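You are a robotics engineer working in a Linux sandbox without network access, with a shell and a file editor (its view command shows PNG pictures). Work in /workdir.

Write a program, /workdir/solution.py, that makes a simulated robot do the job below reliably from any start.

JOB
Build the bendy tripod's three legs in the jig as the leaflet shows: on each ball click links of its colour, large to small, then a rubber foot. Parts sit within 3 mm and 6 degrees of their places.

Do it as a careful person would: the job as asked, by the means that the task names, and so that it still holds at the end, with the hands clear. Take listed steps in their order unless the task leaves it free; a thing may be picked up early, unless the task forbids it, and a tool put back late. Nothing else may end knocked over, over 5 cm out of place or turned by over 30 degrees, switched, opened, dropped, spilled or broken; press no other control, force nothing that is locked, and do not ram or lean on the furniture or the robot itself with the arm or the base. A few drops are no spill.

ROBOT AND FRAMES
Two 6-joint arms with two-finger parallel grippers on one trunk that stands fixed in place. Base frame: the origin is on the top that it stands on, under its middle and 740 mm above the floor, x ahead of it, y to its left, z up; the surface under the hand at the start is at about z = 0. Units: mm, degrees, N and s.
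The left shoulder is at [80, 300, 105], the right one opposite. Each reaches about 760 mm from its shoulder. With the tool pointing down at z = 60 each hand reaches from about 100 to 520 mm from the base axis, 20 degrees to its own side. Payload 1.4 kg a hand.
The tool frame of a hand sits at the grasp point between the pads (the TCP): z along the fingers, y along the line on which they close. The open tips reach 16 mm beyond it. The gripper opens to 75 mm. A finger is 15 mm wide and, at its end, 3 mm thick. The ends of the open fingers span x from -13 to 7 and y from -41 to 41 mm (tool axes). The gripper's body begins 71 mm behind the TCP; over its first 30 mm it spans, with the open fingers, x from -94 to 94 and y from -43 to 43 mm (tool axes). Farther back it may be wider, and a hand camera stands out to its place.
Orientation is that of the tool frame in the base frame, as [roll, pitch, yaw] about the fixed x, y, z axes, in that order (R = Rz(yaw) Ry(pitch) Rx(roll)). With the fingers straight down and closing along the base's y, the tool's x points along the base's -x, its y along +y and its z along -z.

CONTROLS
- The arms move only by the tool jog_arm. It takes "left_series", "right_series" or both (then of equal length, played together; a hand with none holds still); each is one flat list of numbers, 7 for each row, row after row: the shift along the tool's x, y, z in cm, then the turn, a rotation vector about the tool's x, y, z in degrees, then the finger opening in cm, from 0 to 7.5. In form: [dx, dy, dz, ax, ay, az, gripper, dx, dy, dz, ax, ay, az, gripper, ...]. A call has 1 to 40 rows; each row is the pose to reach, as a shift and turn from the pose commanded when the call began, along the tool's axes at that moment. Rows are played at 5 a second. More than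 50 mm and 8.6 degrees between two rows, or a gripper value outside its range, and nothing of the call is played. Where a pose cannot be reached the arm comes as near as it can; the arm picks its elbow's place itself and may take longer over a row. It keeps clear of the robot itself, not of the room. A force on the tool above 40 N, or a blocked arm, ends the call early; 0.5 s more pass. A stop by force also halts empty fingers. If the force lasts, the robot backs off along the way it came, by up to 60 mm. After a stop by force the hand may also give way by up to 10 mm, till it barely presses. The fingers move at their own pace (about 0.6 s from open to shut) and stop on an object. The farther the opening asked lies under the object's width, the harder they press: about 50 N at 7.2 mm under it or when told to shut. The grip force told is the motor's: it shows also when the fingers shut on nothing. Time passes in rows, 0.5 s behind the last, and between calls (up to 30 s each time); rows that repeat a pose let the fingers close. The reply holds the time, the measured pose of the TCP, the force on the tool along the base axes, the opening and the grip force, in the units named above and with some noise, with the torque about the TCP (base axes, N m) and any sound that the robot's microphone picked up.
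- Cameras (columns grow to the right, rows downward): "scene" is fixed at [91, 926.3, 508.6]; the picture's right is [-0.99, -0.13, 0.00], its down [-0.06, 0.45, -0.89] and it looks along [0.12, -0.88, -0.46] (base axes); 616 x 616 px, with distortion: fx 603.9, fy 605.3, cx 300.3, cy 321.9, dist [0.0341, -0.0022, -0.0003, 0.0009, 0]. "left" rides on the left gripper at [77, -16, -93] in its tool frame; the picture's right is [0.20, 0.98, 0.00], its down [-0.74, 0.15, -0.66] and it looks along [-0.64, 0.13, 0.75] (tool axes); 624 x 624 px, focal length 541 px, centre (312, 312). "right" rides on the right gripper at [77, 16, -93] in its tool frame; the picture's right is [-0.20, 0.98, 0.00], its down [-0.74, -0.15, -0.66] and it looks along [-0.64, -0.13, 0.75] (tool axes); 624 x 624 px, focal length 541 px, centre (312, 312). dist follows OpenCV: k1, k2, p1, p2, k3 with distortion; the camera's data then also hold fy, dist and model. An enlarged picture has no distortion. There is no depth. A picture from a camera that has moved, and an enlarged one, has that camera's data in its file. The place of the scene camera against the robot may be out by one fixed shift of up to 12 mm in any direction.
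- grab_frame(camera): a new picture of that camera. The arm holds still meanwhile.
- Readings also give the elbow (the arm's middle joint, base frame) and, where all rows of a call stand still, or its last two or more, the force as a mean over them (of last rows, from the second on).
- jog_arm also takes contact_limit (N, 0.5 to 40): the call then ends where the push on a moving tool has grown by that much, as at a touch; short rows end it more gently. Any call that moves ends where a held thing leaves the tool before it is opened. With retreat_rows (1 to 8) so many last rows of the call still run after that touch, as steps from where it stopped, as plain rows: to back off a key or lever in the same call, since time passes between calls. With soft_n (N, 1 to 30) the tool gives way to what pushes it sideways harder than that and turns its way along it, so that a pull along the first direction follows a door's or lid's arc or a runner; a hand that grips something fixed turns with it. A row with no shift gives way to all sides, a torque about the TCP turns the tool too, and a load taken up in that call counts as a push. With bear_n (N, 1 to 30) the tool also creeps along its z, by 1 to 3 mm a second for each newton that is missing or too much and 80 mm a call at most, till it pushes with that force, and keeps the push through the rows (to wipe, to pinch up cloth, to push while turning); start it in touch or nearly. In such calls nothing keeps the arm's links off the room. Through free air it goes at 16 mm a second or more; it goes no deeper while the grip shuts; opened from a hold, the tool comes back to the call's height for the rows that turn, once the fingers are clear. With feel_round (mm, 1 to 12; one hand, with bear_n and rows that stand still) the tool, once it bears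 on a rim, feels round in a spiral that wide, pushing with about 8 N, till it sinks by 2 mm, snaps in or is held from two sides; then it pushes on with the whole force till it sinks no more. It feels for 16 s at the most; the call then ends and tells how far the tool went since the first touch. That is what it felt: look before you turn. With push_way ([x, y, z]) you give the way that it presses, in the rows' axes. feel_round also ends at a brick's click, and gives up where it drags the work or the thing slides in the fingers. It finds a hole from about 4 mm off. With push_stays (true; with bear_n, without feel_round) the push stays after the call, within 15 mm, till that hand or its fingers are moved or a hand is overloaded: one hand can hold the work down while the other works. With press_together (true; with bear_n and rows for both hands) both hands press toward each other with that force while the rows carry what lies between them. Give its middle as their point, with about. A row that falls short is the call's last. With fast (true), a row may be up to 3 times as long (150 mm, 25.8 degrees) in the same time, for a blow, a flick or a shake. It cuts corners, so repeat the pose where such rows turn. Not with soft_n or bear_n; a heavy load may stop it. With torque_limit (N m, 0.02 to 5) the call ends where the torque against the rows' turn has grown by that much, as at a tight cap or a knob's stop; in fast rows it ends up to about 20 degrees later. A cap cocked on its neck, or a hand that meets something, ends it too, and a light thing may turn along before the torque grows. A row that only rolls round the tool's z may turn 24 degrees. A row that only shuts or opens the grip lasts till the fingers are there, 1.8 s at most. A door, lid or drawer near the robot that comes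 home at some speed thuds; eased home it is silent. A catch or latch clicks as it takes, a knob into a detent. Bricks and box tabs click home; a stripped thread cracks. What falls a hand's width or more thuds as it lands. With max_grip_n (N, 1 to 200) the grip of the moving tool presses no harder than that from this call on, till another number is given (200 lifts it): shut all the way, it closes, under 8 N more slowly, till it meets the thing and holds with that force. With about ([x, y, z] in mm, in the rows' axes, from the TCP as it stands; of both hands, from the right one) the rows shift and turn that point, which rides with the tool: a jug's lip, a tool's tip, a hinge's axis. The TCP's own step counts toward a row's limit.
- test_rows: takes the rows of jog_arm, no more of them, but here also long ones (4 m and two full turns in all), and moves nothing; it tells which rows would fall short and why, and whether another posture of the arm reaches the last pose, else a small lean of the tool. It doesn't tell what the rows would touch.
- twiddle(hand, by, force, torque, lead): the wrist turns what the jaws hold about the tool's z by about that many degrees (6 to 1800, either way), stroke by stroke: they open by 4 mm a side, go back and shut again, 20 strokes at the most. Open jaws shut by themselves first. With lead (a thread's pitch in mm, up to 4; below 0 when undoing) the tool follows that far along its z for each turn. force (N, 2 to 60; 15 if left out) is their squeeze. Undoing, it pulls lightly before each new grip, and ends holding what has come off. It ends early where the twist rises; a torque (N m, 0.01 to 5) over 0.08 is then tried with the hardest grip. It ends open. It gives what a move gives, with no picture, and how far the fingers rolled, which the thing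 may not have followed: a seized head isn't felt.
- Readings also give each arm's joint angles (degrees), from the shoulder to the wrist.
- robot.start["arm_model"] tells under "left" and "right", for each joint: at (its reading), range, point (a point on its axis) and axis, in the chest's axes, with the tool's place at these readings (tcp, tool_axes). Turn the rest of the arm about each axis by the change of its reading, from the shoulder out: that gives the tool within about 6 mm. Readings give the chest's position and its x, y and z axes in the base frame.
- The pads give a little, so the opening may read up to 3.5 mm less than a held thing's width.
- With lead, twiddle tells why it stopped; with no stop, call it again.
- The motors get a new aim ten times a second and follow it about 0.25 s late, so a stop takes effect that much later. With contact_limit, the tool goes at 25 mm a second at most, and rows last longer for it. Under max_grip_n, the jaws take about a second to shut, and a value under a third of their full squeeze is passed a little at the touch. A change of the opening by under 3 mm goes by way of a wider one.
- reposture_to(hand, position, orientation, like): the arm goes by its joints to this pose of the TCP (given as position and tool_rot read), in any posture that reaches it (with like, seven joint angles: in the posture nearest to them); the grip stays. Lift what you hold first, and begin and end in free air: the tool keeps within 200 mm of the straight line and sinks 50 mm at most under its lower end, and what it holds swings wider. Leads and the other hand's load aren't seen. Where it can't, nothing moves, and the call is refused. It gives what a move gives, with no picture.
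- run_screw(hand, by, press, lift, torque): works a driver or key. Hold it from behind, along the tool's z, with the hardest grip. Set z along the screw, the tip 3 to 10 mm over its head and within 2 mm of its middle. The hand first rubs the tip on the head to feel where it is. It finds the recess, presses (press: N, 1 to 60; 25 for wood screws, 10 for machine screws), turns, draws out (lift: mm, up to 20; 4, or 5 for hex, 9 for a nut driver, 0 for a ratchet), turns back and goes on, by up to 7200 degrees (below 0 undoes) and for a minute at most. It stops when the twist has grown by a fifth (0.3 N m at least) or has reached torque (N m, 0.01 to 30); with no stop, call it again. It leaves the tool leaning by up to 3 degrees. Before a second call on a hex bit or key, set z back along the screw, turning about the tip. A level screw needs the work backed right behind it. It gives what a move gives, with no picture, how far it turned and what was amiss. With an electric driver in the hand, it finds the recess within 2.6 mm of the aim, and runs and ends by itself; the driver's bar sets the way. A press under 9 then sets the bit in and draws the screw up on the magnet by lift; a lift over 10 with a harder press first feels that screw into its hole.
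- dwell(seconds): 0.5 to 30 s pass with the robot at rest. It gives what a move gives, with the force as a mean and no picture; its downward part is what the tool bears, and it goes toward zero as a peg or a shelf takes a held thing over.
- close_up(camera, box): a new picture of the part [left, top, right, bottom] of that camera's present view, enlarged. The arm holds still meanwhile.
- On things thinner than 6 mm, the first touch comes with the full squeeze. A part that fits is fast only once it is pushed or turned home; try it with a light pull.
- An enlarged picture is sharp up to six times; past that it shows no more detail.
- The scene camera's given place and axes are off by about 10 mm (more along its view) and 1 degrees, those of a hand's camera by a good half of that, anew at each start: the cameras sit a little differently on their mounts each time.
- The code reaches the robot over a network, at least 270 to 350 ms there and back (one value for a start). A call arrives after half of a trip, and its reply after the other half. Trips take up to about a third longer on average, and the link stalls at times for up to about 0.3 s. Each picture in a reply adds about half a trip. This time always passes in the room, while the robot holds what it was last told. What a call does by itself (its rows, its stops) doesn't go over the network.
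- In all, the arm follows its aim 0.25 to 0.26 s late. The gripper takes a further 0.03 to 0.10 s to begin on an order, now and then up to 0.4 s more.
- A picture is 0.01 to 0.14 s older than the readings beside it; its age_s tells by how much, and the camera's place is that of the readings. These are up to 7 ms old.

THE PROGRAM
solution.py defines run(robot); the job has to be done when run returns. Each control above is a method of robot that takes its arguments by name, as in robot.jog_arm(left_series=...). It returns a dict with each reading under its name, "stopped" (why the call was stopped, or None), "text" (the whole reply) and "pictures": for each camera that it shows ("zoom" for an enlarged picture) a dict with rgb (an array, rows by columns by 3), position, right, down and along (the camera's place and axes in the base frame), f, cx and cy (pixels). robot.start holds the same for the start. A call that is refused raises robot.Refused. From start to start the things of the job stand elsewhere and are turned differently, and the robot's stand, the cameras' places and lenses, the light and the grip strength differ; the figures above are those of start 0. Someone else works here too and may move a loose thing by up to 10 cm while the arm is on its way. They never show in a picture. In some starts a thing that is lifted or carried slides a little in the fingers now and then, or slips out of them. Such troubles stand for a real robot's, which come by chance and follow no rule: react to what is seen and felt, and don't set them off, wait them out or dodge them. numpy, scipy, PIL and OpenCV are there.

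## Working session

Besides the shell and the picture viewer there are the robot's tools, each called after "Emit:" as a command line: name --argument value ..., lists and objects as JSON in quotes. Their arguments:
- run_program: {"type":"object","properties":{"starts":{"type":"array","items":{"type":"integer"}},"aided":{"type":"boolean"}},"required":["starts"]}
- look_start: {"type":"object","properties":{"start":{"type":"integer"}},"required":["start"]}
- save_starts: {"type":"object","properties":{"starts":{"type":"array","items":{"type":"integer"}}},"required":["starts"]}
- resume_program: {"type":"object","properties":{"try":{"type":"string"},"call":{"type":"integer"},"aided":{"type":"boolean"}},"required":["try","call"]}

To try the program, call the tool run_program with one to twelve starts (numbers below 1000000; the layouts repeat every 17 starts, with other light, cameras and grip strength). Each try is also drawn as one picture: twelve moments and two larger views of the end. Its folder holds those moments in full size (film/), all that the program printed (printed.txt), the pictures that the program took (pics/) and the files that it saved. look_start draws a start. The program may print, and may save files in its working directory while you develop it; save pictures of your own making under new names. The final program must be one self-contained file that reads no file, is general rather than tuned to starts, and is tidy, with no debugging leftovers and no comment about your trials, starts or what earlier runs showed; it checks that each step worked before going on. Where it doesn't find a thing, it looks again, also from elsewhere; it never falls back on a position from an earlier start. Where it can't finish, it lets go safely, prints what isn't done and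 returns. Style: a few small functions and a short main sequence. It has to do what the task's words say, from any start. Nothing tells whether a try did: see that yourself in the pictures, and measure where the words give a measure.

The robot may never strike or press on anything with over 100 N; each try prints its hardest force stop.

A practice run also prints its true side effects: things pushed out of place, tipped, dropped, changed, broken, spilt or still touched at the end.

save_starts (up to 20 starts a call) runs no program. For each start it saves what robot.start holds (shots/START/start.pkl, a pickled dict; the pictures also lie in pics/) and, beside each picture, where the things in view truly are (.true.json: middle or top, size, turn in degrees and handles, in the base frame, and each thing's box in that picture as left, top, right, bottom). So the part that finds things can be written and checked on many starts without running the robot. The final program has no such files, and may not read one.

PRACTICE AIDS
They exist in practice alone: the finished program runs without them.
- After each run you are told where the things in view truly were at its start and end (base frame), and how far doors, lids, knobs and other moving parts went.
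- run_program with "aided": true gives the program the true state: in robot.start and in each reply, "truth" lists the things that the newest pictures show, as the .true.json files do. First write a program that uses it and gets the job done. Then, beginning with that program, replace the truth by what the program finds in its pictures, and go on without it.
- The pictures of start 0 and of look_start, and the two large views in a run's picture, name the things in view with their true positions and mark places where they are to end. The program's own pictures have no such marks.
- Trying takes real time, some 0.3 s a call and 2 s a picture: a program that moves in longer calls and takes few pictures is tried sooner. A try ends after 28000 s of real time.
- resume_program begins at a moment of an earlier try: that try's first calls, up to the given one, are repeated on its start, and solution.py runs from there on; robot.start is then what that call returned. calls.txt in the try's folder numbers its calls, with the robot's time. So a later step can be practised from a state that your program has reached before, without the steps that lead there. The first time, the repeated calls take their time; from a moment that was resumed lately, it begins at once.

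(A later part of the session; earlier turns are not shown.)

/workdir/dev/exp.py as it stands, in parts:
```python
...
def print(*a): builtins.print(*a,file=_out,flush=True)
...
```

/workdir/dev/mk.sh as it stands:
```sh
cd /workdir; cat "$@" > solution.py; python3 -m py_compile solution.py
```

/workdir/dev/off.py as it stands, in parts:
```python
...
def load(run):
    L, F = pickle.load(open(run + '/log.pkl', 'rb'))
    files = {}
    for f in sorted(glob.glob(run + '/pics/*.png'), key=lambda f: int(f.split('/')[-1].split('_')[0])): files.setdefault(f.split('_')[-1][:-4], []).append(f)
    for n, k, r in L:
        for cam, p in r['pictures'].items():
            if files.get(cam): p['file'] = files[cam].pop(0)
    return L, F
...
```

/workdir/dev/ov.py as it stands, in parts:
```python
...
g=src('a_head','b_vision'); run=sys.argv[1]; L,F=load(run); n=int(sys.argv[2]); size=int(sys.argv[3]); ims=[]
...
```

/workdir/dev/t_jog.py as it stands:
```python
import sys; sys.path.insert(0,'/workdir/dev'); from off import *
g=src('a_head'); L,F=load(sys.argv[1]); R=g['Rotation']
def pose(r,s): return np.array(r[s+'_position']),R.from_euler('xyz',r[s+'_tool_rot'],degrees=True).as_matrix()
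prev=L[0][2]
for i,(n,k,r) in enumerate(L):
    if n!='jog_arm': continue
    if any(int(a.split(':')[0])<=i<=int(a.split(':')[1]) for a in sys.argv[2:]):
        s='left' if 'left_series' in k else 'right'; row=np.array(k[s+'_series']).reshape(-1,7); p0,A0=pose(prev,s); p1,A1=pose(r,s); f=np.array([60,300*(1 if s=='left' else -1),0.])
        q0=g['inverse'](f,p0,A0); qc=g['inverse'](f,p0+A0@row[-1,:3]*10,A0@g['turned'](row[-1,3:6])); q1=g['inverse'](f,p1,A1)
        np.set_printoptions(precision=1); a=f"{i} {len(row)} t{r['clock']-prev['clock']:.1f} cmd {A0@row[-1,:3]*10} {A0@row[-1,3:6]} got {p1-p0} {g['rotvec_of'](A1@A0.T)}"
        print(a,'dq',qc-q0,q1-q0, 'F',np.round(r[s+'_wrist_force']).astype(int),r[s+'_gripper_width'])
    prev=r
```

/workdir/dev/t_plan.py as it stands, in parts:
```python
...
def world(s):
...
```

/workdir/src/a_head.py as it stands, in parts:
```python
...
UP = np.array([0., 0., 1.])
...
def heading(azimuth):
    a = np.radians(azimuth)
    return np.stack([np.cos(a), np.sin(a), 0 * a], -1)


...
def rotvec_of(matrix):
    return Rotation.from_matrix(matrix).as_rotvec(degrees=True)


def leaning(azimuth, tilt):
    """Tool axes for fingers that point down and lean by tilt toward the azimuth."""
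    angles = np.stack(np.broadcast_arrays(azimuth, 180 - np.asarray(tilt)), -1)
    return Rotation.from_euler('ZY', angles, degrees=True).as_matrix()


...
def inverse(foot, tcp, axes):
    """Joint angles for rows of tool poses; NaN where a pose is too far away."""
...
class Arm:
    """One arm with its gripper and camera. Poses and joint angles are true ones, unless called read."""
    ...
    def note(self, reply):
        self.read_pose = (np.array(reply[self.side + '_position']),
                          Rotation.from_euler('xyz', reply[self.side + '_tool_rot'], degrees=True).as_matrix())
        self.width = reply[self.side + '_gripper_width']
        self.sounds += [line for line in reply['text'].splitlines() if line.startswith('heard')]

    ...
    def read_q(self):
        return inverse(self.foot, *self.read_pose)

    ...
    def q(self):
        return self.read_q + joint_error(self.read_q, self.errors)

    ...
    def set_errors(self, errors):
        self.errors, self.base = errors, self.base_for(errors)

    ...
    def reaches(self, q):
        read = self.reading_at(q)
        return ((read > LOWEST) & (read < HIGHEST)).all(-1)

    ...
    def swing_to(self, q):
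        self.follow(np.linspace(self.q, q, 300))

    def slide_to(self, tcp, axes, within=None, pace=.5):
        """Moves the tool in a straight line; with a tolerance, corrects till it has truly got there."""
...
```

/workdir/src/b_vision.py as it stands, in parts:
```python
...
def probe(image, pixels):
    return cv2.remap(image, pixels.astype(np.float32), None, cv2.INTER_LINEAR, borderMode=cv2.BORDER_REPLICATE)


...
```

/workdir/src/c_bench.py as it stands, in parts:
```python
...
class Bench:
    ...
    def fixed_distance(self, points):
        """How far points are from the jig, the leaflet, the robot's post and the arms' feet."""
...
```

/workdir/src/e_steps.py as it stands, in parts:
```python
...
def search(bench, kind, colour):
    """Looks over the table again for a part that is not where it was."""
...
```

Emit:
run_program --starts '[1,0,2,4,7,15]' --aided true

```text
start 1: the program ran to its end; ended at 678 s after 419 calls; force stops 0; side effects: none; picture: runs/017_start1/film.png
truly, at the start (base frame, mm): large orange link middle [320.0, 295.0, 27.0], turned -158.0 degrees; medium orange link middle [341.0, -268.0, 25.0], turned -100.0 degrees; small orange link middle [175.0, -81.0, 22.0], turned -15.0 degrees; rubber foot middle [340.0, -177.0, 15.0], turned -78.0 degrees; large teal link middle [174.0, -389.0, 27.0], turned -66.0 degrees; medium teal link middle [250.0, 79.0, 25.0], turned -116.0 degrees; small teal link middle [183.0, -200.0, 22.0], turned -129.0 degrees; rubber foot middle [200.0, 297.0, 15.0], turned -160.0 degrees; large white link middle [116.0, 35.0, 27.0], turned -31.0 degrees; medium white link middle [386.0, 42.0, 25.0], turned 163.0 degrees; small white link middle [276.0, -160.0, 22.0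], turned -116.0 degrees; rubber foot middle [279.0, 154.0, 15.0], turned 170.0 degrees; leaflet middle [557.0, -29.0, 133.0], turned -88.0 degrees; bendy tripod head middle [279.0, -20.0, 46.0], turned -90.0 degrees
truly, at the end (base frame, mm): large orange link middle [310.0, -20.0, 95.0], turned 152.0 degrees; medium orange link middle [310.0, -20.0, 135.0], turned -57.0 degrees; small orange link middle [310.0, -20.0, 170.0], turned 7.0 degrees; rubber foot middle [310.0, -20.0, 197.0], turned -52.0 degrees; large teal link middle [263.0, 6.0, 95.0], turned 108.0 degrees; medium teal link middle [263.0, 6.0, 135.0], turned -99.0 degrees; small teal link middle [263.0, 6.0, 170.0], turned -130.0 degrees; rubber foot middle [264.0, -47.0, 197.0], turned -160.0 degrees; large white link middle [264.0, -47.0, 95.0], turned -61.0 degrees; medium white link middle [264.0, -47.0, 135.0], turned 127.0 degrees; small white link middle [264.0, -47.0, 170.0], turned -90.0 degrees; rubber foot middle [263.0, 6.0, 197.0], turned 150.0 degrees; bendy tripod head middle [279.0, -20.0, 46.0], turned -89.0 degrees

start 0: the program ran to its end; ended at 302 s after 161 calls; force stops 0; side effects: tri teal large is still touched; picture: runs/017_start0/film.png
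truly, at the start (base frame, mm): large orange link middle [141.0, 243.0, 27.0], turned -85.0 degrees; small orange link middle [395.0, 198.0, 22.0], turned -169.0 degrees; rubber foot middle [345.0, 2.0, 15.0], turned -6.0 degrees; large teal link middle [336.0, 95.0, 27.0], turned -75.0 degrees; medium teal link middle [343.0, 305.0, 25.0], turned -42.0 degrees; rubber foot middle [315.0, 417.0, 15.0], turned 89.0 degrees; large white link middle [424.0, 461.0, 27.0], turned -99.0 degrees; medium white link middle [165.0, 89.0, 25.0], turned -67.0 degrees; small white link middle [308.0, -199.0, 22.0], turned 28.0 degrees; rubber foot middle [170.0, 319.0, 15.0], turned -134.0 degrees; bendy tripod head middle [279.0, 180.0, 46.0], turned -90.0 degrees; leaflet middle [581.0, 99.0, 133.0], turned -93.0 degrees
truly, at the end (base frame, mm): large orange link middle [310.0, 181.0, 95.0], turned -38.0 degrees; medium orange link middle [142.0, 22.0, 25.0], turned 130.0 degrees; small orange link middle [395.0, 198.0, 22.0], turned -169.0 degrees; rubber foot middle [345.0, 2.0, 15.0], turned -6.0 degrees; large teal link middle [257.0, 207.0, 125.0], turned -99.0 degrees; medium teal link middle [343.0, 305.0, 25.0], turned -42.0 degrees; small teal link middle [134.0, -193.0, 22.0], turned -175.0 degrees; rubber foot middle [315.0, 417.0, 15.0], turned 89.0 degrees; large white link middle [264.0, 153.0, 95.0], turned -86.0 degrees; medium white link middle [165.0, 89.0, 25.0], turned -67.0 degrees; rubber foot middle [170.0, 319.0, 15.0], turned -134.0 degrees; bendy tripod head middle [279.0, 180.0, 46.0], turned -89.0 degrees; leaflet middle [581.0, 99.0, 133.0], turned -93.0 degrees
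a part has been moved
a pose is out of the right arm's reach

start 2: the program ran to its end; ended at 151 s after 71 calls; force stops 0; side effects: none; picture: runs/017_start2/film.png
truly, at the start (base frame, mm): large orange link middle [255.0, 236.0, 27.0], turned -52.0 degrees; medium orange link middle [364.0, 209.0, 25.0], turned 38.0 degrees; small orange link middle [231.0, -102.0, 22.0], turned 132.0 degrees; rubber foot middle [328.0, -275.0, 15.0], turned 67.0 degrees; large teal link middle [379.0, -54.0, 27.0], turned 44.0 degrees; medium teal link middle [244.0, 367.0, 25.0], turned 151.0 degrees; small teal link middle [170.0, -377.0, 22.0], turned -39.0 degrees; rubber foot middle [238.0, 112.0, 15.0], turned -20.0 degrees; large white link middle [174.0, 47.0, 27.0], turned -170.0 degrees; medium white link middle [334.0, -190.0, 25.0], turned -148.0 degrees; small white link middle [408.0, -301.0, 22.0], turned -105.0 degrees; rubber foot middle [365.0, 65.0, 15.0], turned -50.0 degrees; leaflet middle [554.0, 102.0, 133.0], turned -84.0 degrees; bendy tripod head middle [279.0, -20.0, 46.0], turned -90.0 degrees
truly, at the end (base frame, mm): large orange link middle [255.0, 236.0, 27.0], turned -52.0 degrees; medium orange link middle [364.0, 209.0, 25.0], turned 38.0 degrees; small orange link middle [231.0, -102.0, 22.0], turned 132.0 degrees; rubber foot middle [328.0, -275.0, 15.0], turned 67.0 degrees; large teal link middle [379.0, -54.0, 27.0], turned 44.0 degrees; medium teal link middle [244.0, 367.0, 25.0], turned 151.0 degrees; small teal link middle [170.0, -377.0, 22.0], turned -39.0 degrees; rubber foot middle [238.0, 112.0, 15.0], turned -20.0 degrees; large white link middle [174.0, 47.0, 27.0], turned -170.0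 degrees; medium white link middle [334.0, -190.0, 25.0], turned -148.0 degrees; small white link middle [408.0, -301.0, 22.0], turned -105.0 degrees; rubber foot middle [365.0, 65.0, 15.0], turned -50.0 degrees; bendy tripod head middle [279.0, -20.0, 46.0], turned -90.0 degrees; leaflet middle [554.0, 102.0, 133.0], turned -84.0 degrees
the left arm fell short

start 4: the program ran to its end; ended at 652 s after 421 calls; force stops 0; side effects: none; picture: runs/017_start4/film.png
truly, at the start (base frame, mm): large orange link middle [117.0, 157.0, 27.0], turned -179.0 degrees; medium orange link middle [283.0, -313.0, 25.0], turned -69.0 degrees; small orange link middle [415.0, 186.0, 22.0], turned -169.0 degrees; rubber foot middle [213.0, -83.0, 15.0], turned -81.0 degrees; large teal link middle [412.0, -197.0, 27.0], turned 10.0 degrees; medium teal link middle [320.0, 415.0, 25.0], turned 39.0 degrees; small teal link middle [451.0, 23.0, 22.0], turned 46.0 degrees; rubber foot middle [317.0, 477.0, 15.0], turned 29.0 degrees; large white link middle [366.0, 36.0, 27.0], turned 30.0 degrees; medium white link middle [420.0, -44.0, 25.0], turned -108.0 degrees; small white link middle [229.0, -273.0, 22.0], turned 67.0 degrees; rubber foot middle [134.0, 287.0, 15.0], turned -69.0 degrees; leaflet middle [591.0, 178.0, 133.0], turned -88.0 degrees; bendy tripod head middle [279.0, 80.0, 46.0], turned -90.0 degrees
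truly, at the end (base frame, mm): large orange link middle [311.0, 79.0, 95.0], turned 125.0 degrees; medium orange link middle [311.0, 79.0, 135.0], turned -10.0 degrees; small orange link middle [311.0, 79.0, 170.0], turned 167.0 degrees; rubber foot middle [311.0, 79.0, 197.0], turned -53.0 degrees; large teal link middle [264.0, 106.0, 95.0], turned 14.0 degrees; medium teal link middle [264.0, 106.0, 135.0], turned -42.0 degrees; small teal link middle [264.0, 106.0, 170.0], turned 53.0 degrees; rubber foot middle [264.0, 53.0, 197.0], turned -53.0 degrees; large white link middle [264.0, 53.0, 95.0], turned -78.0 degrees; medium white link middle [264.0, 53.0, 135.0], turned -91.0 degrees; small white link middle [264.0, 53.0, 170.0], turned 148.0 degrees; rubber foot middle [264.0, 106.0, 197.0], turned 137.0 degrees; bendy tripod head middle [280.0, 79.0, 46.0], turned -90.0 degrees

start 7: the program ran to its end; ended at 393 s after 234 calls; force stops 0; side effects: none; picture: runs/017_start7/film.png
truly, at the start (base frame, mm): large orange link middle [375.0, 278.0, 27.0], turned -132.0 degrees; medium orange link middle [248.0, -226.0, 25.0], turned 143.0 degrees; small orange link middle [354.0, 83.0, 22.0], turned -119.0 degrees; rubber foot middle [268.0, -166.0, 15.0], turned 64.0 degrees; large teal link middle [461.0, -201.0, 27.0], turned 105.0 degrees; small teal link middle [364.0, -19.0, 22.0], turned -65.0 degrees; rubber foot middle [163.0, 188.0, 15.0], turned -89.0 degrees; large white link middle [176.0, 25.0, 27.0], turned 40.0 degrees; medium white link middle [459.0, -335.0, 25.0], turned -20.0 degrees; small white link middle [356.0, -202.0, 22.0], turned 173.0 degrees; rubber foot middle [242.0, 86.0, 15.0], turned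 19.0 degrees; leaflet middle [572.0, 80.0, 133.0], turned -89.0 degrees; bendy tripod head middle [279.0, -20.0, 46.0], turned -90.0 degrees
truly, at the end (base frame, mm): large orange link middle [309.0, -21.0, 95.0], turned 180.0 degrees; medium orange link middle [309.0, -21.0, 135.0], turned 161.0 degrees; rubber foot middle [268.0, -166.0, 15.0], turned 64.0 degrees; large teal link middle [263.0, 6.0, 95.0], turned 89.0 degrees; medium teal link middle [263.0, 6.0, 135.0], turned 10.0 degrees; small teal link middle [364.0, -19.0, 22.0], turned -65.0 degrees; rubber foot middle [163.0, 188.0, 15.0], turned -89.0 degrees; large white link middle [263.0, -47.0, 95.0], turned 21.0 degrees; medium white link middle [263.0, -47.0, 136.0], turned 43.0 degrees; small white link middle [356.0, -202.0, 22.0], turned 173.0 degrees; rubber foot middle [242.0, 86.0, 15.0], turned 19.0 degrees; bendy tripod head middle [278.0, -21.0, 46.0], turned -90.0 degrees; leaflet middle [572.0, 80.0, 133.0], turned -89.0 degrees
the medium white link did not snap on

start 15: the program ran to its end; ended at 279 s after 165 calls; force stops 0; side effects: none; picture: runs/017_start15/film.png
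truly, at the start (base frame, mm): large orange link middle [381.0, 361.0, 27.0], turned 162.0 degrees; medium orange link middle [227.0, 192.0, 25.0], turned -162.0 degrees; small orange link middle [286.0, 283.0, 22.0], turned 46.0 degrees; rubber foot middle [253.0, -10.0, 15.0], turned 157.0 degrees; large teal link middle [213.0, 25.0, 27.0], turned 71.0 degrees; medium teal link middle [474.0, 387.0, 25.0], turned -2.0 degrees; small teal link middle [155.0, 111.0, 22.0], turned -59.0 degrees; rubber foot middle [569.0, 309.0, 15.0], turned -89.0 degrees; large white link middle [368.0, -1.0, 27.0], turned -45.0 degrees; medium white link middle [165.0, -40.0, 25.0], turned -63.0 degrees; small white link middle [57.0, 77.0, 22.0], turned -9.0 degrees; rubber foot middle [419.0, 467.0, 15.0], turned 132.0 degrees; bendy tripod head middle [325.0, 142.0, 46.0], turned -135.0 degrees; leaflet middle [497.0, -102.0, 133.0], turned -136.0 degrees
truly, at the end (base frame, mm): large orange link middle [347.0, 120.0, 95.0], turned 119.0 degrees; medium orange link middle [227.0, 192.0, 25.0], turned -162.0 degrees; small orange link middle [286.0, 283.0, 22.0], turned 46.0 degrees; rubber foot middle [253.0, -10.0, 15.0], turned 157.0 degrees; large teal link middle [333.0, 172.0, 95.0], turned 85.0 degrees; medium teal link middle [474.0, 387.0, 25.0], turned -2.0 degrees; small teal link middle [155.0, 111.0, 22.0], turned -59.0 degrees; rubber foot middle [569.0, 309.0, 15.0], turned -89.0 degrees; large white link middle [295.0, 134.0, 95.0], turned -65.0 degrees; small white link middle [57.0, 77.0, 22.0], turned -9.0 degrees; rubber foot middle [419.0, 467.0, 15.0], turned 132.0 degrees; bendy tripod head middle [325.0, 142.0, 46.0], turned -135.0 degrees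; leaflet middle [497.0, -102.0, 133.0], turned -136.0 degrees
the left arm fell short
```

```bash
cd /workdir; for s in 0 2 7 15; do echo "== $s"; tail -n 9 runs/017_start$s/dbg.txt | cut -c1-250; done; tail -qn1 runs/017_start{1,4}/dbg.txt; grep -h 'press [TF]' runs/017_*/dbg.txt | cut -c1-200 | awk '{print}' | sed 's/ z \[.*fz/ fz/' | tr -s ' ' | cut -d' ' -f3- | paste - - | column -t -s$'\t'
```

```text
== 0
149   measure True [330.8  98.2  -1. ] 0.97/1.00 [-5.2  3.2]
155   held [ 2.9 -0.6 18.2] tilt 26.1 side -0.5 0.90/1.00 w 32.3 world [329.1  67.8  65.1] [ 0.6 -0.5] ([329.0, 67.0, 93.0], 1)
155 CLICK teal
158   held [ 2.8 -0.4 18.2] tilt 25.4 side -0.7 0.89/1.00 w 32.3 world [259.3 207.7  99.5] [-0.3 -0.7] ([257.0, 207.0, 125.0], 1)
158   legs 1.00/0.04 0.93/0.66 0.83/1.00 1.00/0.06 0.92/0.85 [308.8 182.5   0.4] [ 1.6 -0.5] [([310.0, 181.0, 95.0], 0), ([264.0, 153.0, 95.0], 0)]
158   held [ 2.7 -0.4 18.1] tilt 24.9 side -0.6 0.88/1.00 w 32.3 world [258.  207.8  97.5] [-0.4 -1.1] ([257.0, 207.0, 125.0], 1)
158   legs 1.00/0.04 0.93/0.66 0.84/1.00 1.00/0.06 0.92/0.85 [307.4 182.5  -1.7] [ 1.6 -0.5] [([310.0, 181.0, 95.0], 0), ([264.0, 153.0, 95.0], 0)]
158   SETBACK in click_on a pose is out of the right arm's reach
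161 cpu 67 clock 298.3
== 2
60 survey (array([277.4, -20.4,   0. ]), np.float64(-0.21515620853027762)) (array([460.,  96.,   0.]), np.float64(6.0)) 12 [-0.2 -0.6 -1.1 -3.1  2.   1.   0.3  0.2  0.5  0.2 -5.5 -3.8 -1.3 -0.2  0.3  0.2 -0.1  0.1  2.4] [ 0.1 -0.8 -0.5  2.1 -1.1  5.9
60 PICK large orange link [255.4 235.7   0. ] left 22 clock 107.7
62   measure True [254.7 234.7   1.4] 0.99/1.00 [-0.3 -1.3]
68   SETBACK in pick the left arm fell short
71 cpu 45 clock 149.2
== 7
205   legs 0.89/0.25 0.98/0.43 0.84/0.24 0.78/0.52 0.97/0.65 0.72/0.52 0.88/0.26 0.67/1.00 [309.2 -18.6  -1.1] [ 0.1 -0.6] [([264.0, 7.0, 95.0], 0), ([264.0, 7.0, 135.0], 0), ([264.0, -47.0, 95.0], 0)]
205   held [ 2.3  0.1 19.9] tilt 28.7 side -0.6 0.69/1.00 w 27.9 world [261.6 -50.7 143.4] [4.1 6. ] ([263.0, -50.0, 169.0], 1)
205   legs 0.90/0.25 0.98/0.43 0.85/0.24 0.77/0.52 0.97/0.65 0.73/0.52 0.88/0.26 0.66/1.00 [309.4 -18.8  -1.1] [ 0.1 -0.5] [([264.0, 7.0, 95.0], 0), ([264.0, 7.0, 135.0], 0), ([264.0, -47.0, 95.0], 0)]
207   held [-0.3 -1.3 24.3] tilt 29.2 side 1.1 0.73/1.00 w 27.9 world [266.6 -42.8 130.8] [-1.2  1.2] ([262.0, -47.0, 159.0], 7)
207   legs 0.66/0.22 0.96/0.39 0.79/0.30 0.75/0.39 0.95/0.68 0.78/0.43 1.00/0.14 0.87/0.91 [309.5 -20.6  -0.5] [0.6 0. ] [([264.0, 7.0, 95.0], 0), ([264.0, 7.0, 135.0], 0), ([264.0, -47.0, 95.0], 0)]
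208   press from [ 0.3  0.6 15. ]
229   press False end [-0.9  0.2 -2.5] z [ -3.4  -5.4  -8.4 -10.9 -12.5 -15.9 -17.5 -18.3 -18.7 -19.3 -19.5 -19.6 -19.8 -19.9 -20.1 -20.2 -20.4 -20.5 -20.7 -22.3 -16.9] fz [ 0  0  1  0  2  1  0  2  2  2  5  7  9 10  9 10 12 14 15 17 16  0]
231   SETBACK in click_on the medium white link did not snap on
234 cpu 81 clock 390.9
== 15
138   legs 0.47/0.40 0.92/0.32 0.72/0.37 0.93/0.41 0.93/0.85 [346.6 119.8  -0.5] [ 1.  -0.4] [([347.0, 120.0, 95.0], 0), ([333.0, 172.0, 95.0], 0)]
140   press from [-0.1 -0.1 15.5]
148    !! None ['heard: snap']
149   press True end [-1.  -1.1  1.9] z [ -3.   -5.3  -6.5  -7.2 -11.4 -12.9 -14.7 -15.7 -13.6] fz [ 0  0  0  2  2  0  0  2  2 -1]
152   legs 0.32/0.32 0.94/0.64 1.00/0.27 0.97/0.55 0.89/0.52 0.78/1.00 [345.2 121.1  -0. ] [ 0.7 -0.5] [([347.0, 120.0, 95.0], 0), ([333.0, 172.0, 95.0], 0), ([295.0, 134.0, 95.0], 0)]
152 PICK medium orange link [224.7 192.5   0. ] left 22 clock 255.6
156   measure True [224.  193.3   1.6] 0.99/1.00 [-3.   1.3]
162   SETBACK in pick the left arm fell short
165 cpu 59 clock 277.1
419 cpu 129 clock 678.2
421 cpu 126 clock 651.7bash: column: command not found
```

```bash
cd /workdir && export OMP_NUM_THREADS=1; python3 dev/t_jog.py runs/017_start2 61:68; python3 dev/t_jog.py runs/017_start15 155:162; grep -n -A12 'PICK medium white' runs/017_start7/dbg.txt | cut -c1-200; grep -h 'press [TF]' runs/017_*/dbg.txt | sed 's/ z \[.*fz/ fz/' | tr -s ' ' | cut -d' ' -f3- | paste - - 
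```

```text
61 9 t32.7 cmd [  17.6 -155.5 -154.8] [ -3.5   9.  -49.9] got [  18.8 -153.2 -152.9] [ -3.1   8.9 -50. ] dq [-50.8  -0.9  35.3 -25.3  -1.4  -1.5] [-50.3  -0.9  34.9 -25.   -1.3  -0.7] F [1 1 1] 49.9
63 3 t3.3 cmd [ 15.2  -8.2 -43. ] [-0.5 -0.2  0.2] got [-0.1 -0.1 -1.3] [-0.2  0.1  0.3] dq [ -0.9   6.1   6.8 -13.2  -0.1  -1.2] [ 0.1  0.1  0.2 -0.2 -0.1 -0.2] F [0 0 1] 49.9
64 2 t1.1 cmd [ 11.9  -6.6 -33.2] [-0.3 -0.2 -0.1] got [-0.2 -0.4  0. ] [-0.  -0.  -0.1] dq [ -0.9   4.6   5.3 -10.1   0.   -0.8] [-0.1 -0.   0.   0.   0.  -0. ] F [0 1 0] 49.9
65 2 t1.1 cmd [ 10.6  -5.5 -29. ] [-0.2 -0.2 -0. ] got [0. 0. 0.] [0. 0. 0.] dq [-0.7  3.9  4.7 -8.8  0.  -0.7] [0. 0. 0. 0. 0. 0.] F [0 1 1] 49.9
66 2 t1.1 cmd [  9.1  -4.7 -24.9] [-0.2 -0.1 -0. ] got [0. 0. 0.] [0. 0. 0.] dq [-0.6  3.3  4.1 -7.5  0.  -0.6] [0. 0. 0. 0. 0. 0.] F [0 0 1] 49.9
67 2 t1.1 cmd [  9.1  -4.7 -24.9] [-0.2 -0.1 -0. ] got [ 0.   0.  -0.1] [0. 0. 0.] dq [-0.6  3.3  4.1 -7.5  0.  -0.6] [ 0.  0.  0. -0.  0.  0.] F [0 1 0] 49.9
68 2 t1.1 cmd [  9.1  -4.7 -24.8] [-0.2 -0.1 -0. ] got [0. 0. 0.] [0. 0. 0.] dq [-0.6  3.3  4.  -7.5  0.  -0.6] [0. 0. 0. 0. 0. 0.] F [-1  1  0] 49.9
155 10 t3.1 cmd [ -15.3 -197.8 -147. ] [  0.1   4.4 -59.1] got [ -15.4 -198.4 -146.6] [ -0.1   4.2 -58.9] dq [-70.6  -8.4  37.5 -24.9   4.9 -10.4] [-70.7  -8.5  37.5 -25.    4.9 -10.8] F [2 0 1] 45.7
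157 3 t3.4 cmd [ 16.   -7.  -42.7] [ 0.2  0.1 -0.6] got [ 12.9  -5.5 -30.1] [ 0.2 -0.3 -0.5] dq [  1.1   6.1   7.1 -13.1  -0.5   1.6] [ 0.7  4.1  5.2 -9.5 -0.2  1.3] F [0 0 1] 45.7
158 1 t1.0 cmd [  2.5  -1.5 -10.3] [ 0.   0.3 -0.1] got [0.  0.1 0. ] [0. 0. 0.] dq [ 0.3  1.7  1.6 -2.9 -0.3  0.3] [ 0. -0.  0.  0. -0.  0.] F [0 0 0] 45.7
159 1 t1.1 cmd [ 2.2 -1.3 -9. ] [ 0.   0.3 -0.1] got [0. 0. 0.] [0. 0. 0.] dq [ 0.2  1.5  1.4 -2.6 -0.3  0.2] [0. 0. 0. 0. 0. 0.] F [-1 -1  1] 45.7
160 1 t1.0 cmd [ 1.9 -1.1 -7.7] [ 0.   0.3 -0.1] got [-0.1  0.  -0.1] [0. 0. 0.] dq [ 0.2  1.2  1.2 -2.2 -0.2  0.2] [-0. -0.  0. -0.  0. -0.] F [0 0 0] 45.7
161 1 t1.0 cmd [ 1.9 -1.1 -7.7] [ 0.   0.3 -0.1] got [0. 0. 0.] [0. 0. 0.] dq [ 0.2  1.2  1.2 -2.2 -0.2  0.2] [0. 0. 0. 0. 0. 0.] F [0 1 1] 45.7
162 1 t1.0 cmd [ 1.9 -1.1 -7.7] [ 0.   0.3 -0.1] got [0. 0. 0.] [ 0.   0.1 -0. ] dq [ 0.2  1.2  1.2 -2.2 -0.2  0.2] [ 0.   0.1 -0.1  0.1 -0.   0. ] F [0 1 0] 45.7
77:191 PICK medium white link [ 457.1 -334.8    0. ] right 22 clock 332.1
78-194   measure True [ 456.5 -334.8   -0.2] 0.98/1.00 [-2.5  0.2]
79-196   measure True [ 458.1 -336.5   -2.2] 0.97/1.00 [-0.9 -1.5]
80-202   held [ 0.9 -0.3 19.5] tilt 21.5 side -0.1 0.65/1.00 w 27.9 world [ 433.  -335.    66.7] [0.1 0.1] ([434.0, -335.0, 93.0], 1)
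81-202 CLICK white
82-205   held [ 2.7  0.4 19.7] tilt 30.2 side -1.1 0.72/1.00 w 27.9 world [261.  -51.  143.4] [5.3 7. ] ([263.0, -50.0, 169.0], 1)
83-205   legs 0.89/0.25 0.98/0.43 0.84/0.24 0.78/0.52 0.97/0.65 0.72/0.52 0.88/0.26 0.67/1.00 [309.2 -18.6  -1.1] [ 0.1 -0.6] [([264.0, 7.0, 95.0], 0), ([264.0, 7.0, 135.0], 0), ([264.0, -47.0, 95.0],
84-205   held [ 2.3  0.1 19.9] tilt 28.7 side -0.6 0.69/1.00 w 27.9 world [261.6 -50.7 143.4] [4.1 6. ] ([263.0, -50.0, 169.0], 1)
85-205   legs 0.90/0.25 0.98/0.43 0.85/0.24 0.77/0.52 0.97/0.65 0.73/0.52 0.88/0.26 0.66/1.00 [309.4 -18.8  -1.1] [ 0.1 -0.5] [([264.0, 7.0, 95.0], 0), ([264.0, 7.0, 135.0], 0), ([264.0, -47.0, 95.0],
86-207   held [-0.3 -1.3 24.3] tilt 29.2 side 1.1 0.73/1.00 w 27.9 world [266.6 -42.8 130.8] [-1.2  1.2] ([262.0, -47.0, 159.0], 7)
87-207   legs 0.66/0.22 0.96/0.39 0.79/0.30 0.75/0.39 0.95/0.68 0.78/0.43 1.00/0.14 0.87/0.91 [309.5 -20.6  -0.5] [0.6 0. ] [([264.0, 7.0, 95.0], 0), ([264.0, 7.0, 135.0], 0), ([264.0, -47.0, 95.0], 0
88-208   press from [ 0.3  0.6 15. ]
89-229   press False end [-0.9  0.2 -2.5] z [ -3.4  -5.4  -8.4 -10.9 -12.5 -15.9 -17.5 -18.3 -18.7 -19.3 -19.5 -19.6 -19.8 -19.9 -20.1 -20.2 -20.4 -20.5 -20.7 -22.3 -16.9] fz [ 0  0  1  0  2  1  0  2 
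True end [-0.9 -0.3 1. ] fz [1 1 1 0 0 0 2 0]	True end [-0.9 0.3 0.1] fz [1 1 1 1 1 2 3 5 3]
True end [-0.1 0.7 0.3] fz [ 0 1 0 0 0 0 3 3 -1]	True end [-0.3 -1. 1. ] fz [ 0 0 0 1 1 -1 1 3 3 -3]
True end [0.5 0.4 1.5] fz [ 0 1 1 1 1 1 1 1 -1]	True end [1.8 0.3 0.3] fz [0 2 0 1 1 1 0]
True end [-0.2 -0.2 0.2] fz [-1 0 0 0 1 0 0 2 -1]	True end [-0.1 0.7 0.9] fz [ 0 0 1 0 1 0 2 4 7 -3]
True end [-1.1 0.7 -1.2] fz [ 0 2 1 0 1 2 3 4 -1]	True end [-0.1 1.6 -1.8] fz [ 0 1 0 2 1 2 1 2 -3]
True end [-0.4 0.1 -2. ] fz [-2 1 1 0 0 1 2 4 0]	True end [-0.5 -0.6 -1.3] fz [-2 2 0 1 1 2 3 -1]
True end [-0.5 1.1 -1.8] fz [ 1 0 1 0 1 3 2 -1]	True end [-0.2 0.1 -0.8] fz [-2 0 3 2 1 5 6 -2]
True end [-0.3 -0.1 0.2] fz [ 1 -1 2 0 2 0 1 2 2 -1]	True end [-0.9 0.1 -0.1] fz [0 0 0 0 1 1 2 2 0]
True end [-1. -1.1 1.9] fz [ 0 0 0 2 2 0 0 2 2 -1]	True end [ 0.6 -0. 0.9] fz [1 1 0 1 0 2 0 0]
True end [-0.5 0.1 -0.5] fz [ 1 0 1 0 2 1 0 2 3 -2]	True end [-0.7 -0.1 -0.7] fz [ 1 0 -1 0 0 0 3 5 2]
True end [ 1. 0.7 -0.1] fz [ 2 2 1 0 0 2 -1 -3]	True end [0.6 0.4 0.7] fz [1 0 0 0 0 2 3 0]
True end [0.1 0.9 0.8] fz [ 1 1 0 2 0 4 3 5 -2]	True end [-0.4 0.6 -1.8] fz [ 0 1 0 0 1 3 2 -1]
True end [-1. -2.7 -1.3] fz [ 2 0 0 1 1 3 3 2 1 -3]	True end [-0.5 0.5 -1.3] fz [ 1 0 0 1 1 2 2 -1]
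True end [ 0.3 1.5 -1.7] fz [ 0 1 1 2 0 2 2 -2]	True end [-2. 0.4 -0.5] fz [-3 1 1 2 2 2 1 -1]
False end [-0.1 0.4 3. ] fz [0 0 0 3 3 5 0]	True end [-0.5 -0.2 2.1] fz [-1 1 0 3 2 4 -2]
True end [-0.1 -0.3 1. ] fz [ 0 -1 0 0 0 0 4 6 0]	True end [ 0.5 -0.2 -0.2] fz [1 0 0 0 0 0 3 4 2]
True end [0.8 0. 0.2] fz [ 1 0 0 0 0 1 0 1 -1]	True end [ 0.4 -0.4 0.1] fz [ 2 0 0 0 2 -2 -2]
True end [ 0.2 -0.1 -0.1] fz [0 2 2 0 0 4 2]	False end [-0.9 0.2 -2.5] fz [ 0 0 1 0 2 1 0 2 2 2 5 7 9 10 9 10 12 14 15 17 16 0]
```

```bash
cd /workdir && export OMP_NUM_THREADS=1; python3 - <<'E'
import sys; sys.path.insert(0,'/workdir/dev'); from t_plan import *
for run,i in (('runs/017_start2',63),('runs/017_start15',158)):
    L,F=load(run); print(L[i][2]['text'][:900]); b=world(2); a=b.arms[0]; a.set_errors(np.zeros(19)); a.note(L[i][2]); print(a.read_q, g['own_clearance'](a,a.read_q[None]))
E
python3 dev/ov.py runs/017_start7 3 520 202:140,130,400 205:140,130,400 207:140,130,400
```

```text
clock: 143.7
left_position: [226.2, 250.1, 78.1]
left_tool_rot: [-177.8, 17.6, 165.8]
left_wrist_force: [-0.1, -0.4, 1.1]
left_torque: [0.0, 0.06, -0.01]
left_gripper_width: 49.9
left_gripper_force: 0.0
left_joint angles: [14.6, -29.3, 0.0, 136.5, 55.2, 87.9, 0.4]
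left_elbow: [-47.4, 328.0, 334.9]
left hand out of reach, approached as far as the arm can: row 1 (row 1: the arm would meet the robot's body; short by 14.0 mm and 0.0 degrees)
right_position: [208.8, -404.2, 233.3]
right_tool_rot: [179.5, 26.7, 144.2]
right_wrist_force: [-0.2, 1.2, 0.1]
right_torque: [0.02, 0.01, 0.0]
right_gripper_width: 75.0
right_gripper_force: 0.2
right_joint angles: [-35.3, -27.9, 0.0, 100.8, 80.4, 89.8, 0.5]
right_elbow: [-22.0, -236.5, 338.0]
left joints allow a turn about the tool's z of: [0.0, -120.0]
chest position: [0.1, -0.1, 105.1]
chest axes: [[1.0, 0.0, 0.0], [0.0, 1.0, 0.0], [0.0, 0.0, 1.0]]
[-14.6 -29.1 136.7  54.9  -2.1  -0.4] [[71.1 14.8]]
clock: 273.0
left_position: [209.8, 197.7, 54.9]
left_tool_rot: [-177.8, 22.6, 157.6]
left_wrist_force: [0.3, 0.2, 0.5]
left_torque: [0.01, 0.01, 0.0]
left_gripper_width: 45.7
left_gripper_force: 0.0
left_joint angles: [33.8, -32.2, 0.0, 143.9, 45.8, 92.2, 10.6]
left_elbow: [-40.2, 370.6, 325.8]
left hand out of reach, approached as far as the arm can: row 1 (row 1: the arm would meet the robot's body; short by 10.0 mm and 0.0 degrees)
right_position: [206.9, -403.3, 227.5]
right_tool_rot: [178.7, 25.4, 141.3]
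right_wrist_force: [0.2, 1.2, 0.6]
right_torque: [-0.01, 0.01, -0.02]
right_gripper_width: 43.1
right_gripper_force: 0.0
right_joint angles: [-35.9, -27.8, 0.0, 101.9, 80.5, 89.9, 2.5]
right_elbow: [-24.3, -240.3, 338.6]
left joints allow a turn about the tool's z of: [0.0, -120.0]
chest position: [0.1, 0.1, 105.0]
chest axes: [[1.0, 0.0, 0.0], [0.0, 1.0, 0.0], [0.0, 0.0, 1.0]]
[-33.8 -32.1 144.1  45.3   2.2 -10.5] [[70.7 15.8]]
```

View /workdir/pics/a.png

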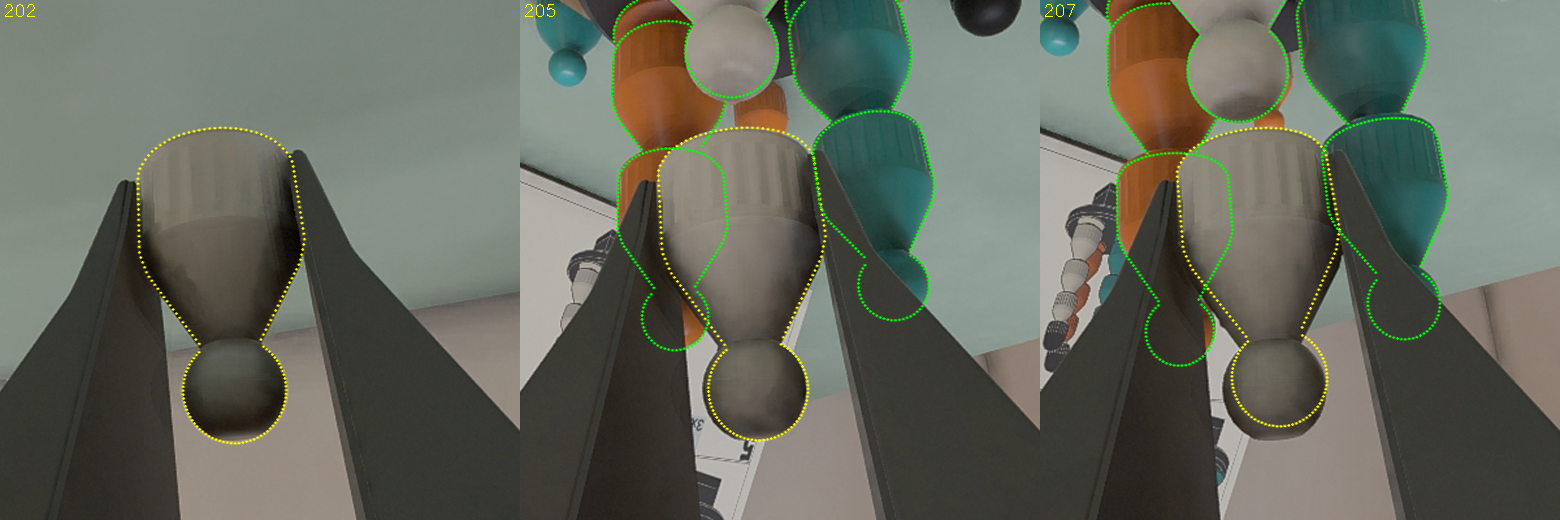

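```bash
cd /workdir && cat > dev/e7.py <<'E'


def run(robot):
    import pickle
    L, R = Arm(robot, 'left'), Arm(robot, 'right'); out = []
    rng = np.random.default_rng(int(abs(robot.start['left_position'][0]) * 10))
    for arm in (L, R):
        arm.set_errors(np.zeros(19))
        arm.slide_to(arm.foot + 180 * heading(arm.q[0]) + 225 * UP, leaning(arm.q[0], 22), pace=1)
        arm.swing_to(np.array((35, -28, 102, 80, 0, 0.)) * (arm.sign, 1, 1, 1, 1, 1))
    L.slide_to(L.foot + 280 * heading(-10) + 130 * UP, leaning(-10, 15))
    def test(arm, poses):
        tcp0, now = arm.read_pose; rows = []
        for p, axes in poses: rows += [float(v) for v in (*((p - tcp0) @ now / 10), *rotvec_of(now.T @ axes), opening / 10)]
        try: return robot.test_rows(**{arm.side + '_series': rows})['text']
        except robot.Refused as e: return 'REF ' + str(e)
    while len(out) < 300:
        opening = 46.
        z = rng.choice([21, 21, 40, 60, 90, 130]); tilt = rng.uniform(-38, 42); sw = rng.uniform(-95, 95)
        if len(out) % 3:
            az = 0.; kind = 'own'; axes = leaning(sw, tilt); end = L.foot + 30 * heading(az) + z * UP; way = heading(az)
            starts = [end + d * way for d in (260, 230, 200, 170, 140)]
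        else:
            kind = 'post'; a = rng.uniform(-30, 100); end = 20 * heading(a) + z * UP; way = heading(a); axes = leaning(-85 + sw, tilt)
            starts = [end + d * way for d in (200, 170, 140)]
        ok = [p for p in starts if L.reaches(inverse(L.foot, p, axes))]
        if not ok: continue
        out.append((kind, tilt, sw, z, ok[0], end, axes, test(L, [(ok[0] * (1, 1, 0) + max(z, 60) * UP, axes), (ok[0], axes), (end, axes)])))
    pickle.dump(out, open('probe.pkl', 'wb'))
E
sh dev/mk.sh src/a_head.py src/b_vision.py src/c_bench.py src/d_plan.py dev/e7.py
```

```text
(no output)
```

Emit:
run_program --starts '[1,2]' --aided true

```text
start 1: the program ran to its end; ended at 133 s after 305 calls; force stops 0; side effects: none; picture: runs/018_start1/film.png
truly, at the start (base frame, mm): large orange link middle [320.0, 295.0, 27.0], turned -158.0 degrees; medium orange link middle [341.0, -268.0, 25.0], turned -100.0 degrees; small orange link middle [175.0, -81.0, 22.0], turned -15.0 degrees; rubber foot middle [340.0, -177.0, 15.0], turned -78.0 degrees; large teal link middle [174.0, -389.0, 27.0], turned -66.0 degrees; medium teal link middle [250.0, 79.0, 25.0], turned -116.0 degrees; small teal link middle [183.0, -200.0, 22.0], turned -129.0 degrees; rubber foot middle [200.0, 297.0, 15.0], turned -160.0 degrees; large white link middle [116.0, 35.0, 27.0], turned -31.0 degrees; medium white link middle [386.0, 42.0, 25.0], turned 163.0 degrees; small white link middle [276.0, -160.0, 22.0], turned -116.0 degrees; rubber foot middle [279.0, 154.0, 15.0], turned 170.0 degrees; leaflet middle [557.0, -29.0, 133.0], turned -88.0 degrees; bendy tripod head middle [279.0, -20.0, 46.0], turned -90.0 degrees
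truly, at the end (base frame, mm): large orange link middle [320.0, 295.0, 27.0], turned -158.0 degrees; medium orange link middle [341.0, -268.0, 25.0], turned -100.0 degrees; small orange link middle [175.0, -81.0, 22.0], turned -15.0 degrees; rubber foot middle [340.0, -177.0, 15.0], turned -78.0 degrees; large teal link middle [174.0, -389.0, 27.0], turned -66.0 degrees; medium teal link middle [250.0, 79.0, 25.0], turned -116.0 degrees; small teal link middle [183.0, -200.0, 22.0], turned -129.0 degrees; rubber foot middle [200.0, 297.0, 15.0], turned -160.0 degrees; large white link middle [116.0, 35.0, 27.0], turned -31.0 degrees; medium white link middle [386.0, 42.0, 25.0], turned 163.0 degrees; small white link middle [276.0, -160.0, 22.0], turned -116.0 degrees; rubber foot middle [279.0, 154.0, 15.0], turned 170.0 degrees; bendy tripod head middle [279.0, -20.0, 46.0], turned -90.0 degrees; leaflet middle [557.0, -29.0, 133.0], turned -88.0 degrees

start 2: the program ran to its end; ended at 131 s after 305 calls; force stops 0; side effects: none; picture: runs/018_start2/film.png
truly, at the start (base frame, mm): large orange link middle [255.0, 236.0, 27.0], turned -52.0 degrees; medium orange link middle [364.0, 209.0, 25.0], turned 38.0 degrees; small orange link middle [231.0, -102.0, 22.0], turned 132.0 degrees; rubber foot middle [328.0, -275.0, 15.0], turned 67.0 degrees; large teal link middle [379.0, -54.0, 27.0], turned 44.0 degrees; medium teal link middle [244.0, 367.0, 25.0], turned 151.0 degrees; small teal link middle [170.0, -377.0, 22.0], turned -39.0 degrees; rubber foot middle [238.0, 112.0, 15.0], turned -20.0 degrees; large white link middle [174.0, 47.0, 27.0], turned -170.0 degrees; medium white link middle [334.0, -190.0, 25.0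], turned -148.0 degrees; small white link middle [408.0, -301.0, 22.0], turned -105.0 degrees; rubber foot middle [365.0, 65.0, 15.0], turned -50.0 degrees; leaflet middle [554.0, 102.0, 133.0], turned -84.0 degrees; bendy tripod head middle [279.0, -20.0, 46.0], turned -90.0 degrees
truly, at the end (base frame, mm): medium orange link middle [364.0, 209.0, 25.0], turned 38.0 degrees; small orange link middle [231.0, -102.0, 22.0], turned 132.0 degrees; rubber foot middle [328.0, -275.0, 15.0], turned 67.0 degrees; large teal link middle [379.0, -54.0, 27.0], turned 44.0 degrees; small teal link middle [170.0, -377.0, 22.0], turned -39.0 degrees; rubber foot middle [238.0, 112.0, 15.0], turned -20.0 degrees; large white link middle [174.0, 47.0, 27.0], turned -170.0 degrees; medium white link middle [334.0, -190.0, 25.0], turned -148.0 degrees; small white link middle [408.0, -301.0, 22.0], turned -105.0 degrees; rubber foot middle [365.0, 65.0, 15.0], turned -50.0 degrees; leaflet middle [554.0, 102.0, 133.0], turned -84.0 degrees; bendy tripod head middle [279.0, -20.0, 46.0], turned -90.0 degrees
```

```bash
cd /workdir && export OMP_NUM_THREADS=1; cat > dev/t_probe4.py <<'E'
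import sys; sys.path.insert(0,'/workdir/dev'); from t_plan import *
import re,collections
from scipy.optimize import least_squares
b=world(1); a=b.arms[0]; a.set_errors(np.zeros(19)); D={'own':[],'post':[]}; C=collections.Counter()
for s in (1,2):
  for kind,tilt,sw,z,p0,p1,axes,t in pickle.load(open(f'runs/018_start{s}/probe.pkl','rb')):
    m=re.search(r'row ([\d, ]+) \(row \d: (.*?); short by ([\d.]+) mm and ([\d.]+)',t); C[kind,m and m[1],m and m[2][:30]]+=1
    if m and m[1]=='3' and 'body' in m[2] and float(m[4])<1: D[kind].append((p1+g['unit'](p0-p1)*float(m[3]),axes,tilt,sw,z))
print(C.most_common(12)); pickle.dump(D,open('/tmp/D.pkl','wb'))
for kind in D:
    P=np.array([d[0] for d in D[kind]]); A=np.array([d[1] for d in D[kind]]); q=g['inverse'](a.foot,P,A); 
    if kind=='own':
        o=g['own_clearance'](a,q).min(1); print(len(o),np.percentile(o,[0,5,25,50,75,95,100]))
    else:
        sp=g['hand_spheres'](a,46,None); H=P[:,None]+sp[:,:3]@A.transpose(0,2,1); d=b.fixed_distance(H)-sp[:,3]; L=g['link_spheres'](q,g['forward'](a.foot,q)[2]); o=np.minimum(d.min(1),(b.fixed_distance(L)-42).min(1)); print(len(o),np.percentile(o,[0,5,25,50,75,95,100]))
E
python3 dev/t_probe4.py
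```

```text
[(('own', '3', "the arm would meet the robot's"), 369), (('post', '3', "the arm would meet the robot's"), 130), (('post', '1, 2, 3', "the arm would meet the robot's"), 67), (('own', '3', 'joint 4 at its end (1 is at th'), 21), (('own', '1, 3', 'joint 4 at its end (1 is at th'), 9), (('post', '3', 'joint 4 at its end (1 is at th'), 2), (('post', '1, 3', 'joint 4 at its end (1 is at th'), 1), (('own', '3', 'joint 6 at its end (1 is at th'), 1)]
369 [-22.5 -12.2  -2.9   3.1   9.6  19.   32.8]
130 [-42.  -32.1 -14.   -2.1   2.6  10.3 126.1]
```

```bash
cd /workdir && export OMP_NUM_THREADS=1; cat > dev/t_probe5.py <<'E'
import sys; sys.path.insert(0,'/workdir/dev'); from t_plan import *
from scipy.optimize import least_squares
D=pickle.load(open('/tmp/D.pkl','rb')); foot=np.array([60,300,0.])
def prep(kind):
    P=np.array([d[0] for d in D[kind]]); A=np.array([d[1] for d in D[kind]]); q=g['inverse'](foot,P,A); return P,A,q,g['forward'](foot,q)[2]
P,A,q,J=prep('own')
def seg(x,a,b):
    d=b-a; t=np.clip(((x-a)*d).sum(-1)/(d*d).sum(-1),0,1); return np.linalg.norm(x-a-t[...,None]*d,axis=-1)
def gaps(x):
    S=x[4:].reshape(-1,4); H=P[:,None]+S[:,:3]@A.transpose(0,2,1); sh,el=J[0][:,None],J[1][:,None]
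    return np.stack([seg(H,foot,foot+x[3]*UP)-x[0],np.linalg.norm(H-sh,axis=2)-x[1],seg(H,sh,el)-x[2]],-1)-S[:,3,None]
rng=np.random.default_rng(0)
for init in ([(80,-16,-97,25),(-45,0,-80,60)],[(80,-16,-97,25),(-45,0,-80,60),(0,0,0,25)],[(80,-16,-97,25),(-10,30,-75,25),(-10,-30,-75,25),(0,0,0,25)],[(80,-16,-97,25),(-10,30,-75,25),(-10,-30,-75,25),(0,25,5,10),(0,-25,5,10),(-44,0,-150,40)]):
    x0=np.r_[55,55,45,60,np.ravel(init)]; best=None
    for k in range(8):
        r=least_squares(lambda x:np.r_[gaps(x).min((1,2)),(x-x0)/15],x0+rng.normal(0,8,len(x0))*(k>0),loss='soft_l1',f_scale=2)
        if best is None or r.cost<best.cost: best=r
    G=gaps(best.x); o=G.min((1,2)); print(best.x[:4].round(),best.x[4:].reshape(-1,4).round().tolist(),np.percentile(o,[0,1,5,50,95,99,100]),np.bincount(G.reshape(len(G),-1).argmin(1)))
E
python3 dev/t_probe5.py
```

```text
[60. 51. 46.  6.] [[79.0, -19.0, -113.0, 15.0], [-49.0, -2.0, -52.0, 72.0]] [-26.1 -16.  -10.9  -0.    9.3  17.5  24.9] [  0  70  73   6 220]
[46. 60. 55. 60.] [[79.0, -19.0, -113.0, 6.0], [-47.0, -1.0, -56.0, 61.0], [-73.0, -1.0, 18.0, 70.0]] [-25.5 -15.6 -10.9  -0.1   7.9  16.2  23.4] [  0  70  70   0 200   0   5  24]
[44. 52. 43. 60.] [[79.0, -20.0, -110.0, 15.0], [-7.0, 50.0, -61.0, 11.0], [-0.0, -53.0, -62.0, 5.0], [-52.0, -0.0, -1.0, 63.0]] [-22.3 -12.1  -6.8  -0.    6.1  15.6  32.8] [ 1 88 56  0 94  0  0 69  0  6 55]
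[43. 50. 42. 60.] [[81.0, -19.0, -110.0, 16.0], [-5.0, 53.0, -63.0, 11.0], [-1.0, -53.0, -62.0, 8.0], [-1.0, 40.0, -9.0, 9.0], [-4.0, -36.0, -1.0, 11.0], [-31.0, -7.0, -171.0, 60.0]] [-10.   -7.4  -5.3  -0.1   5.4   9.3  11.3] [ 0 77 64  0 79  0  0 71  0  5 38  0  0 20  0  0 15]
```

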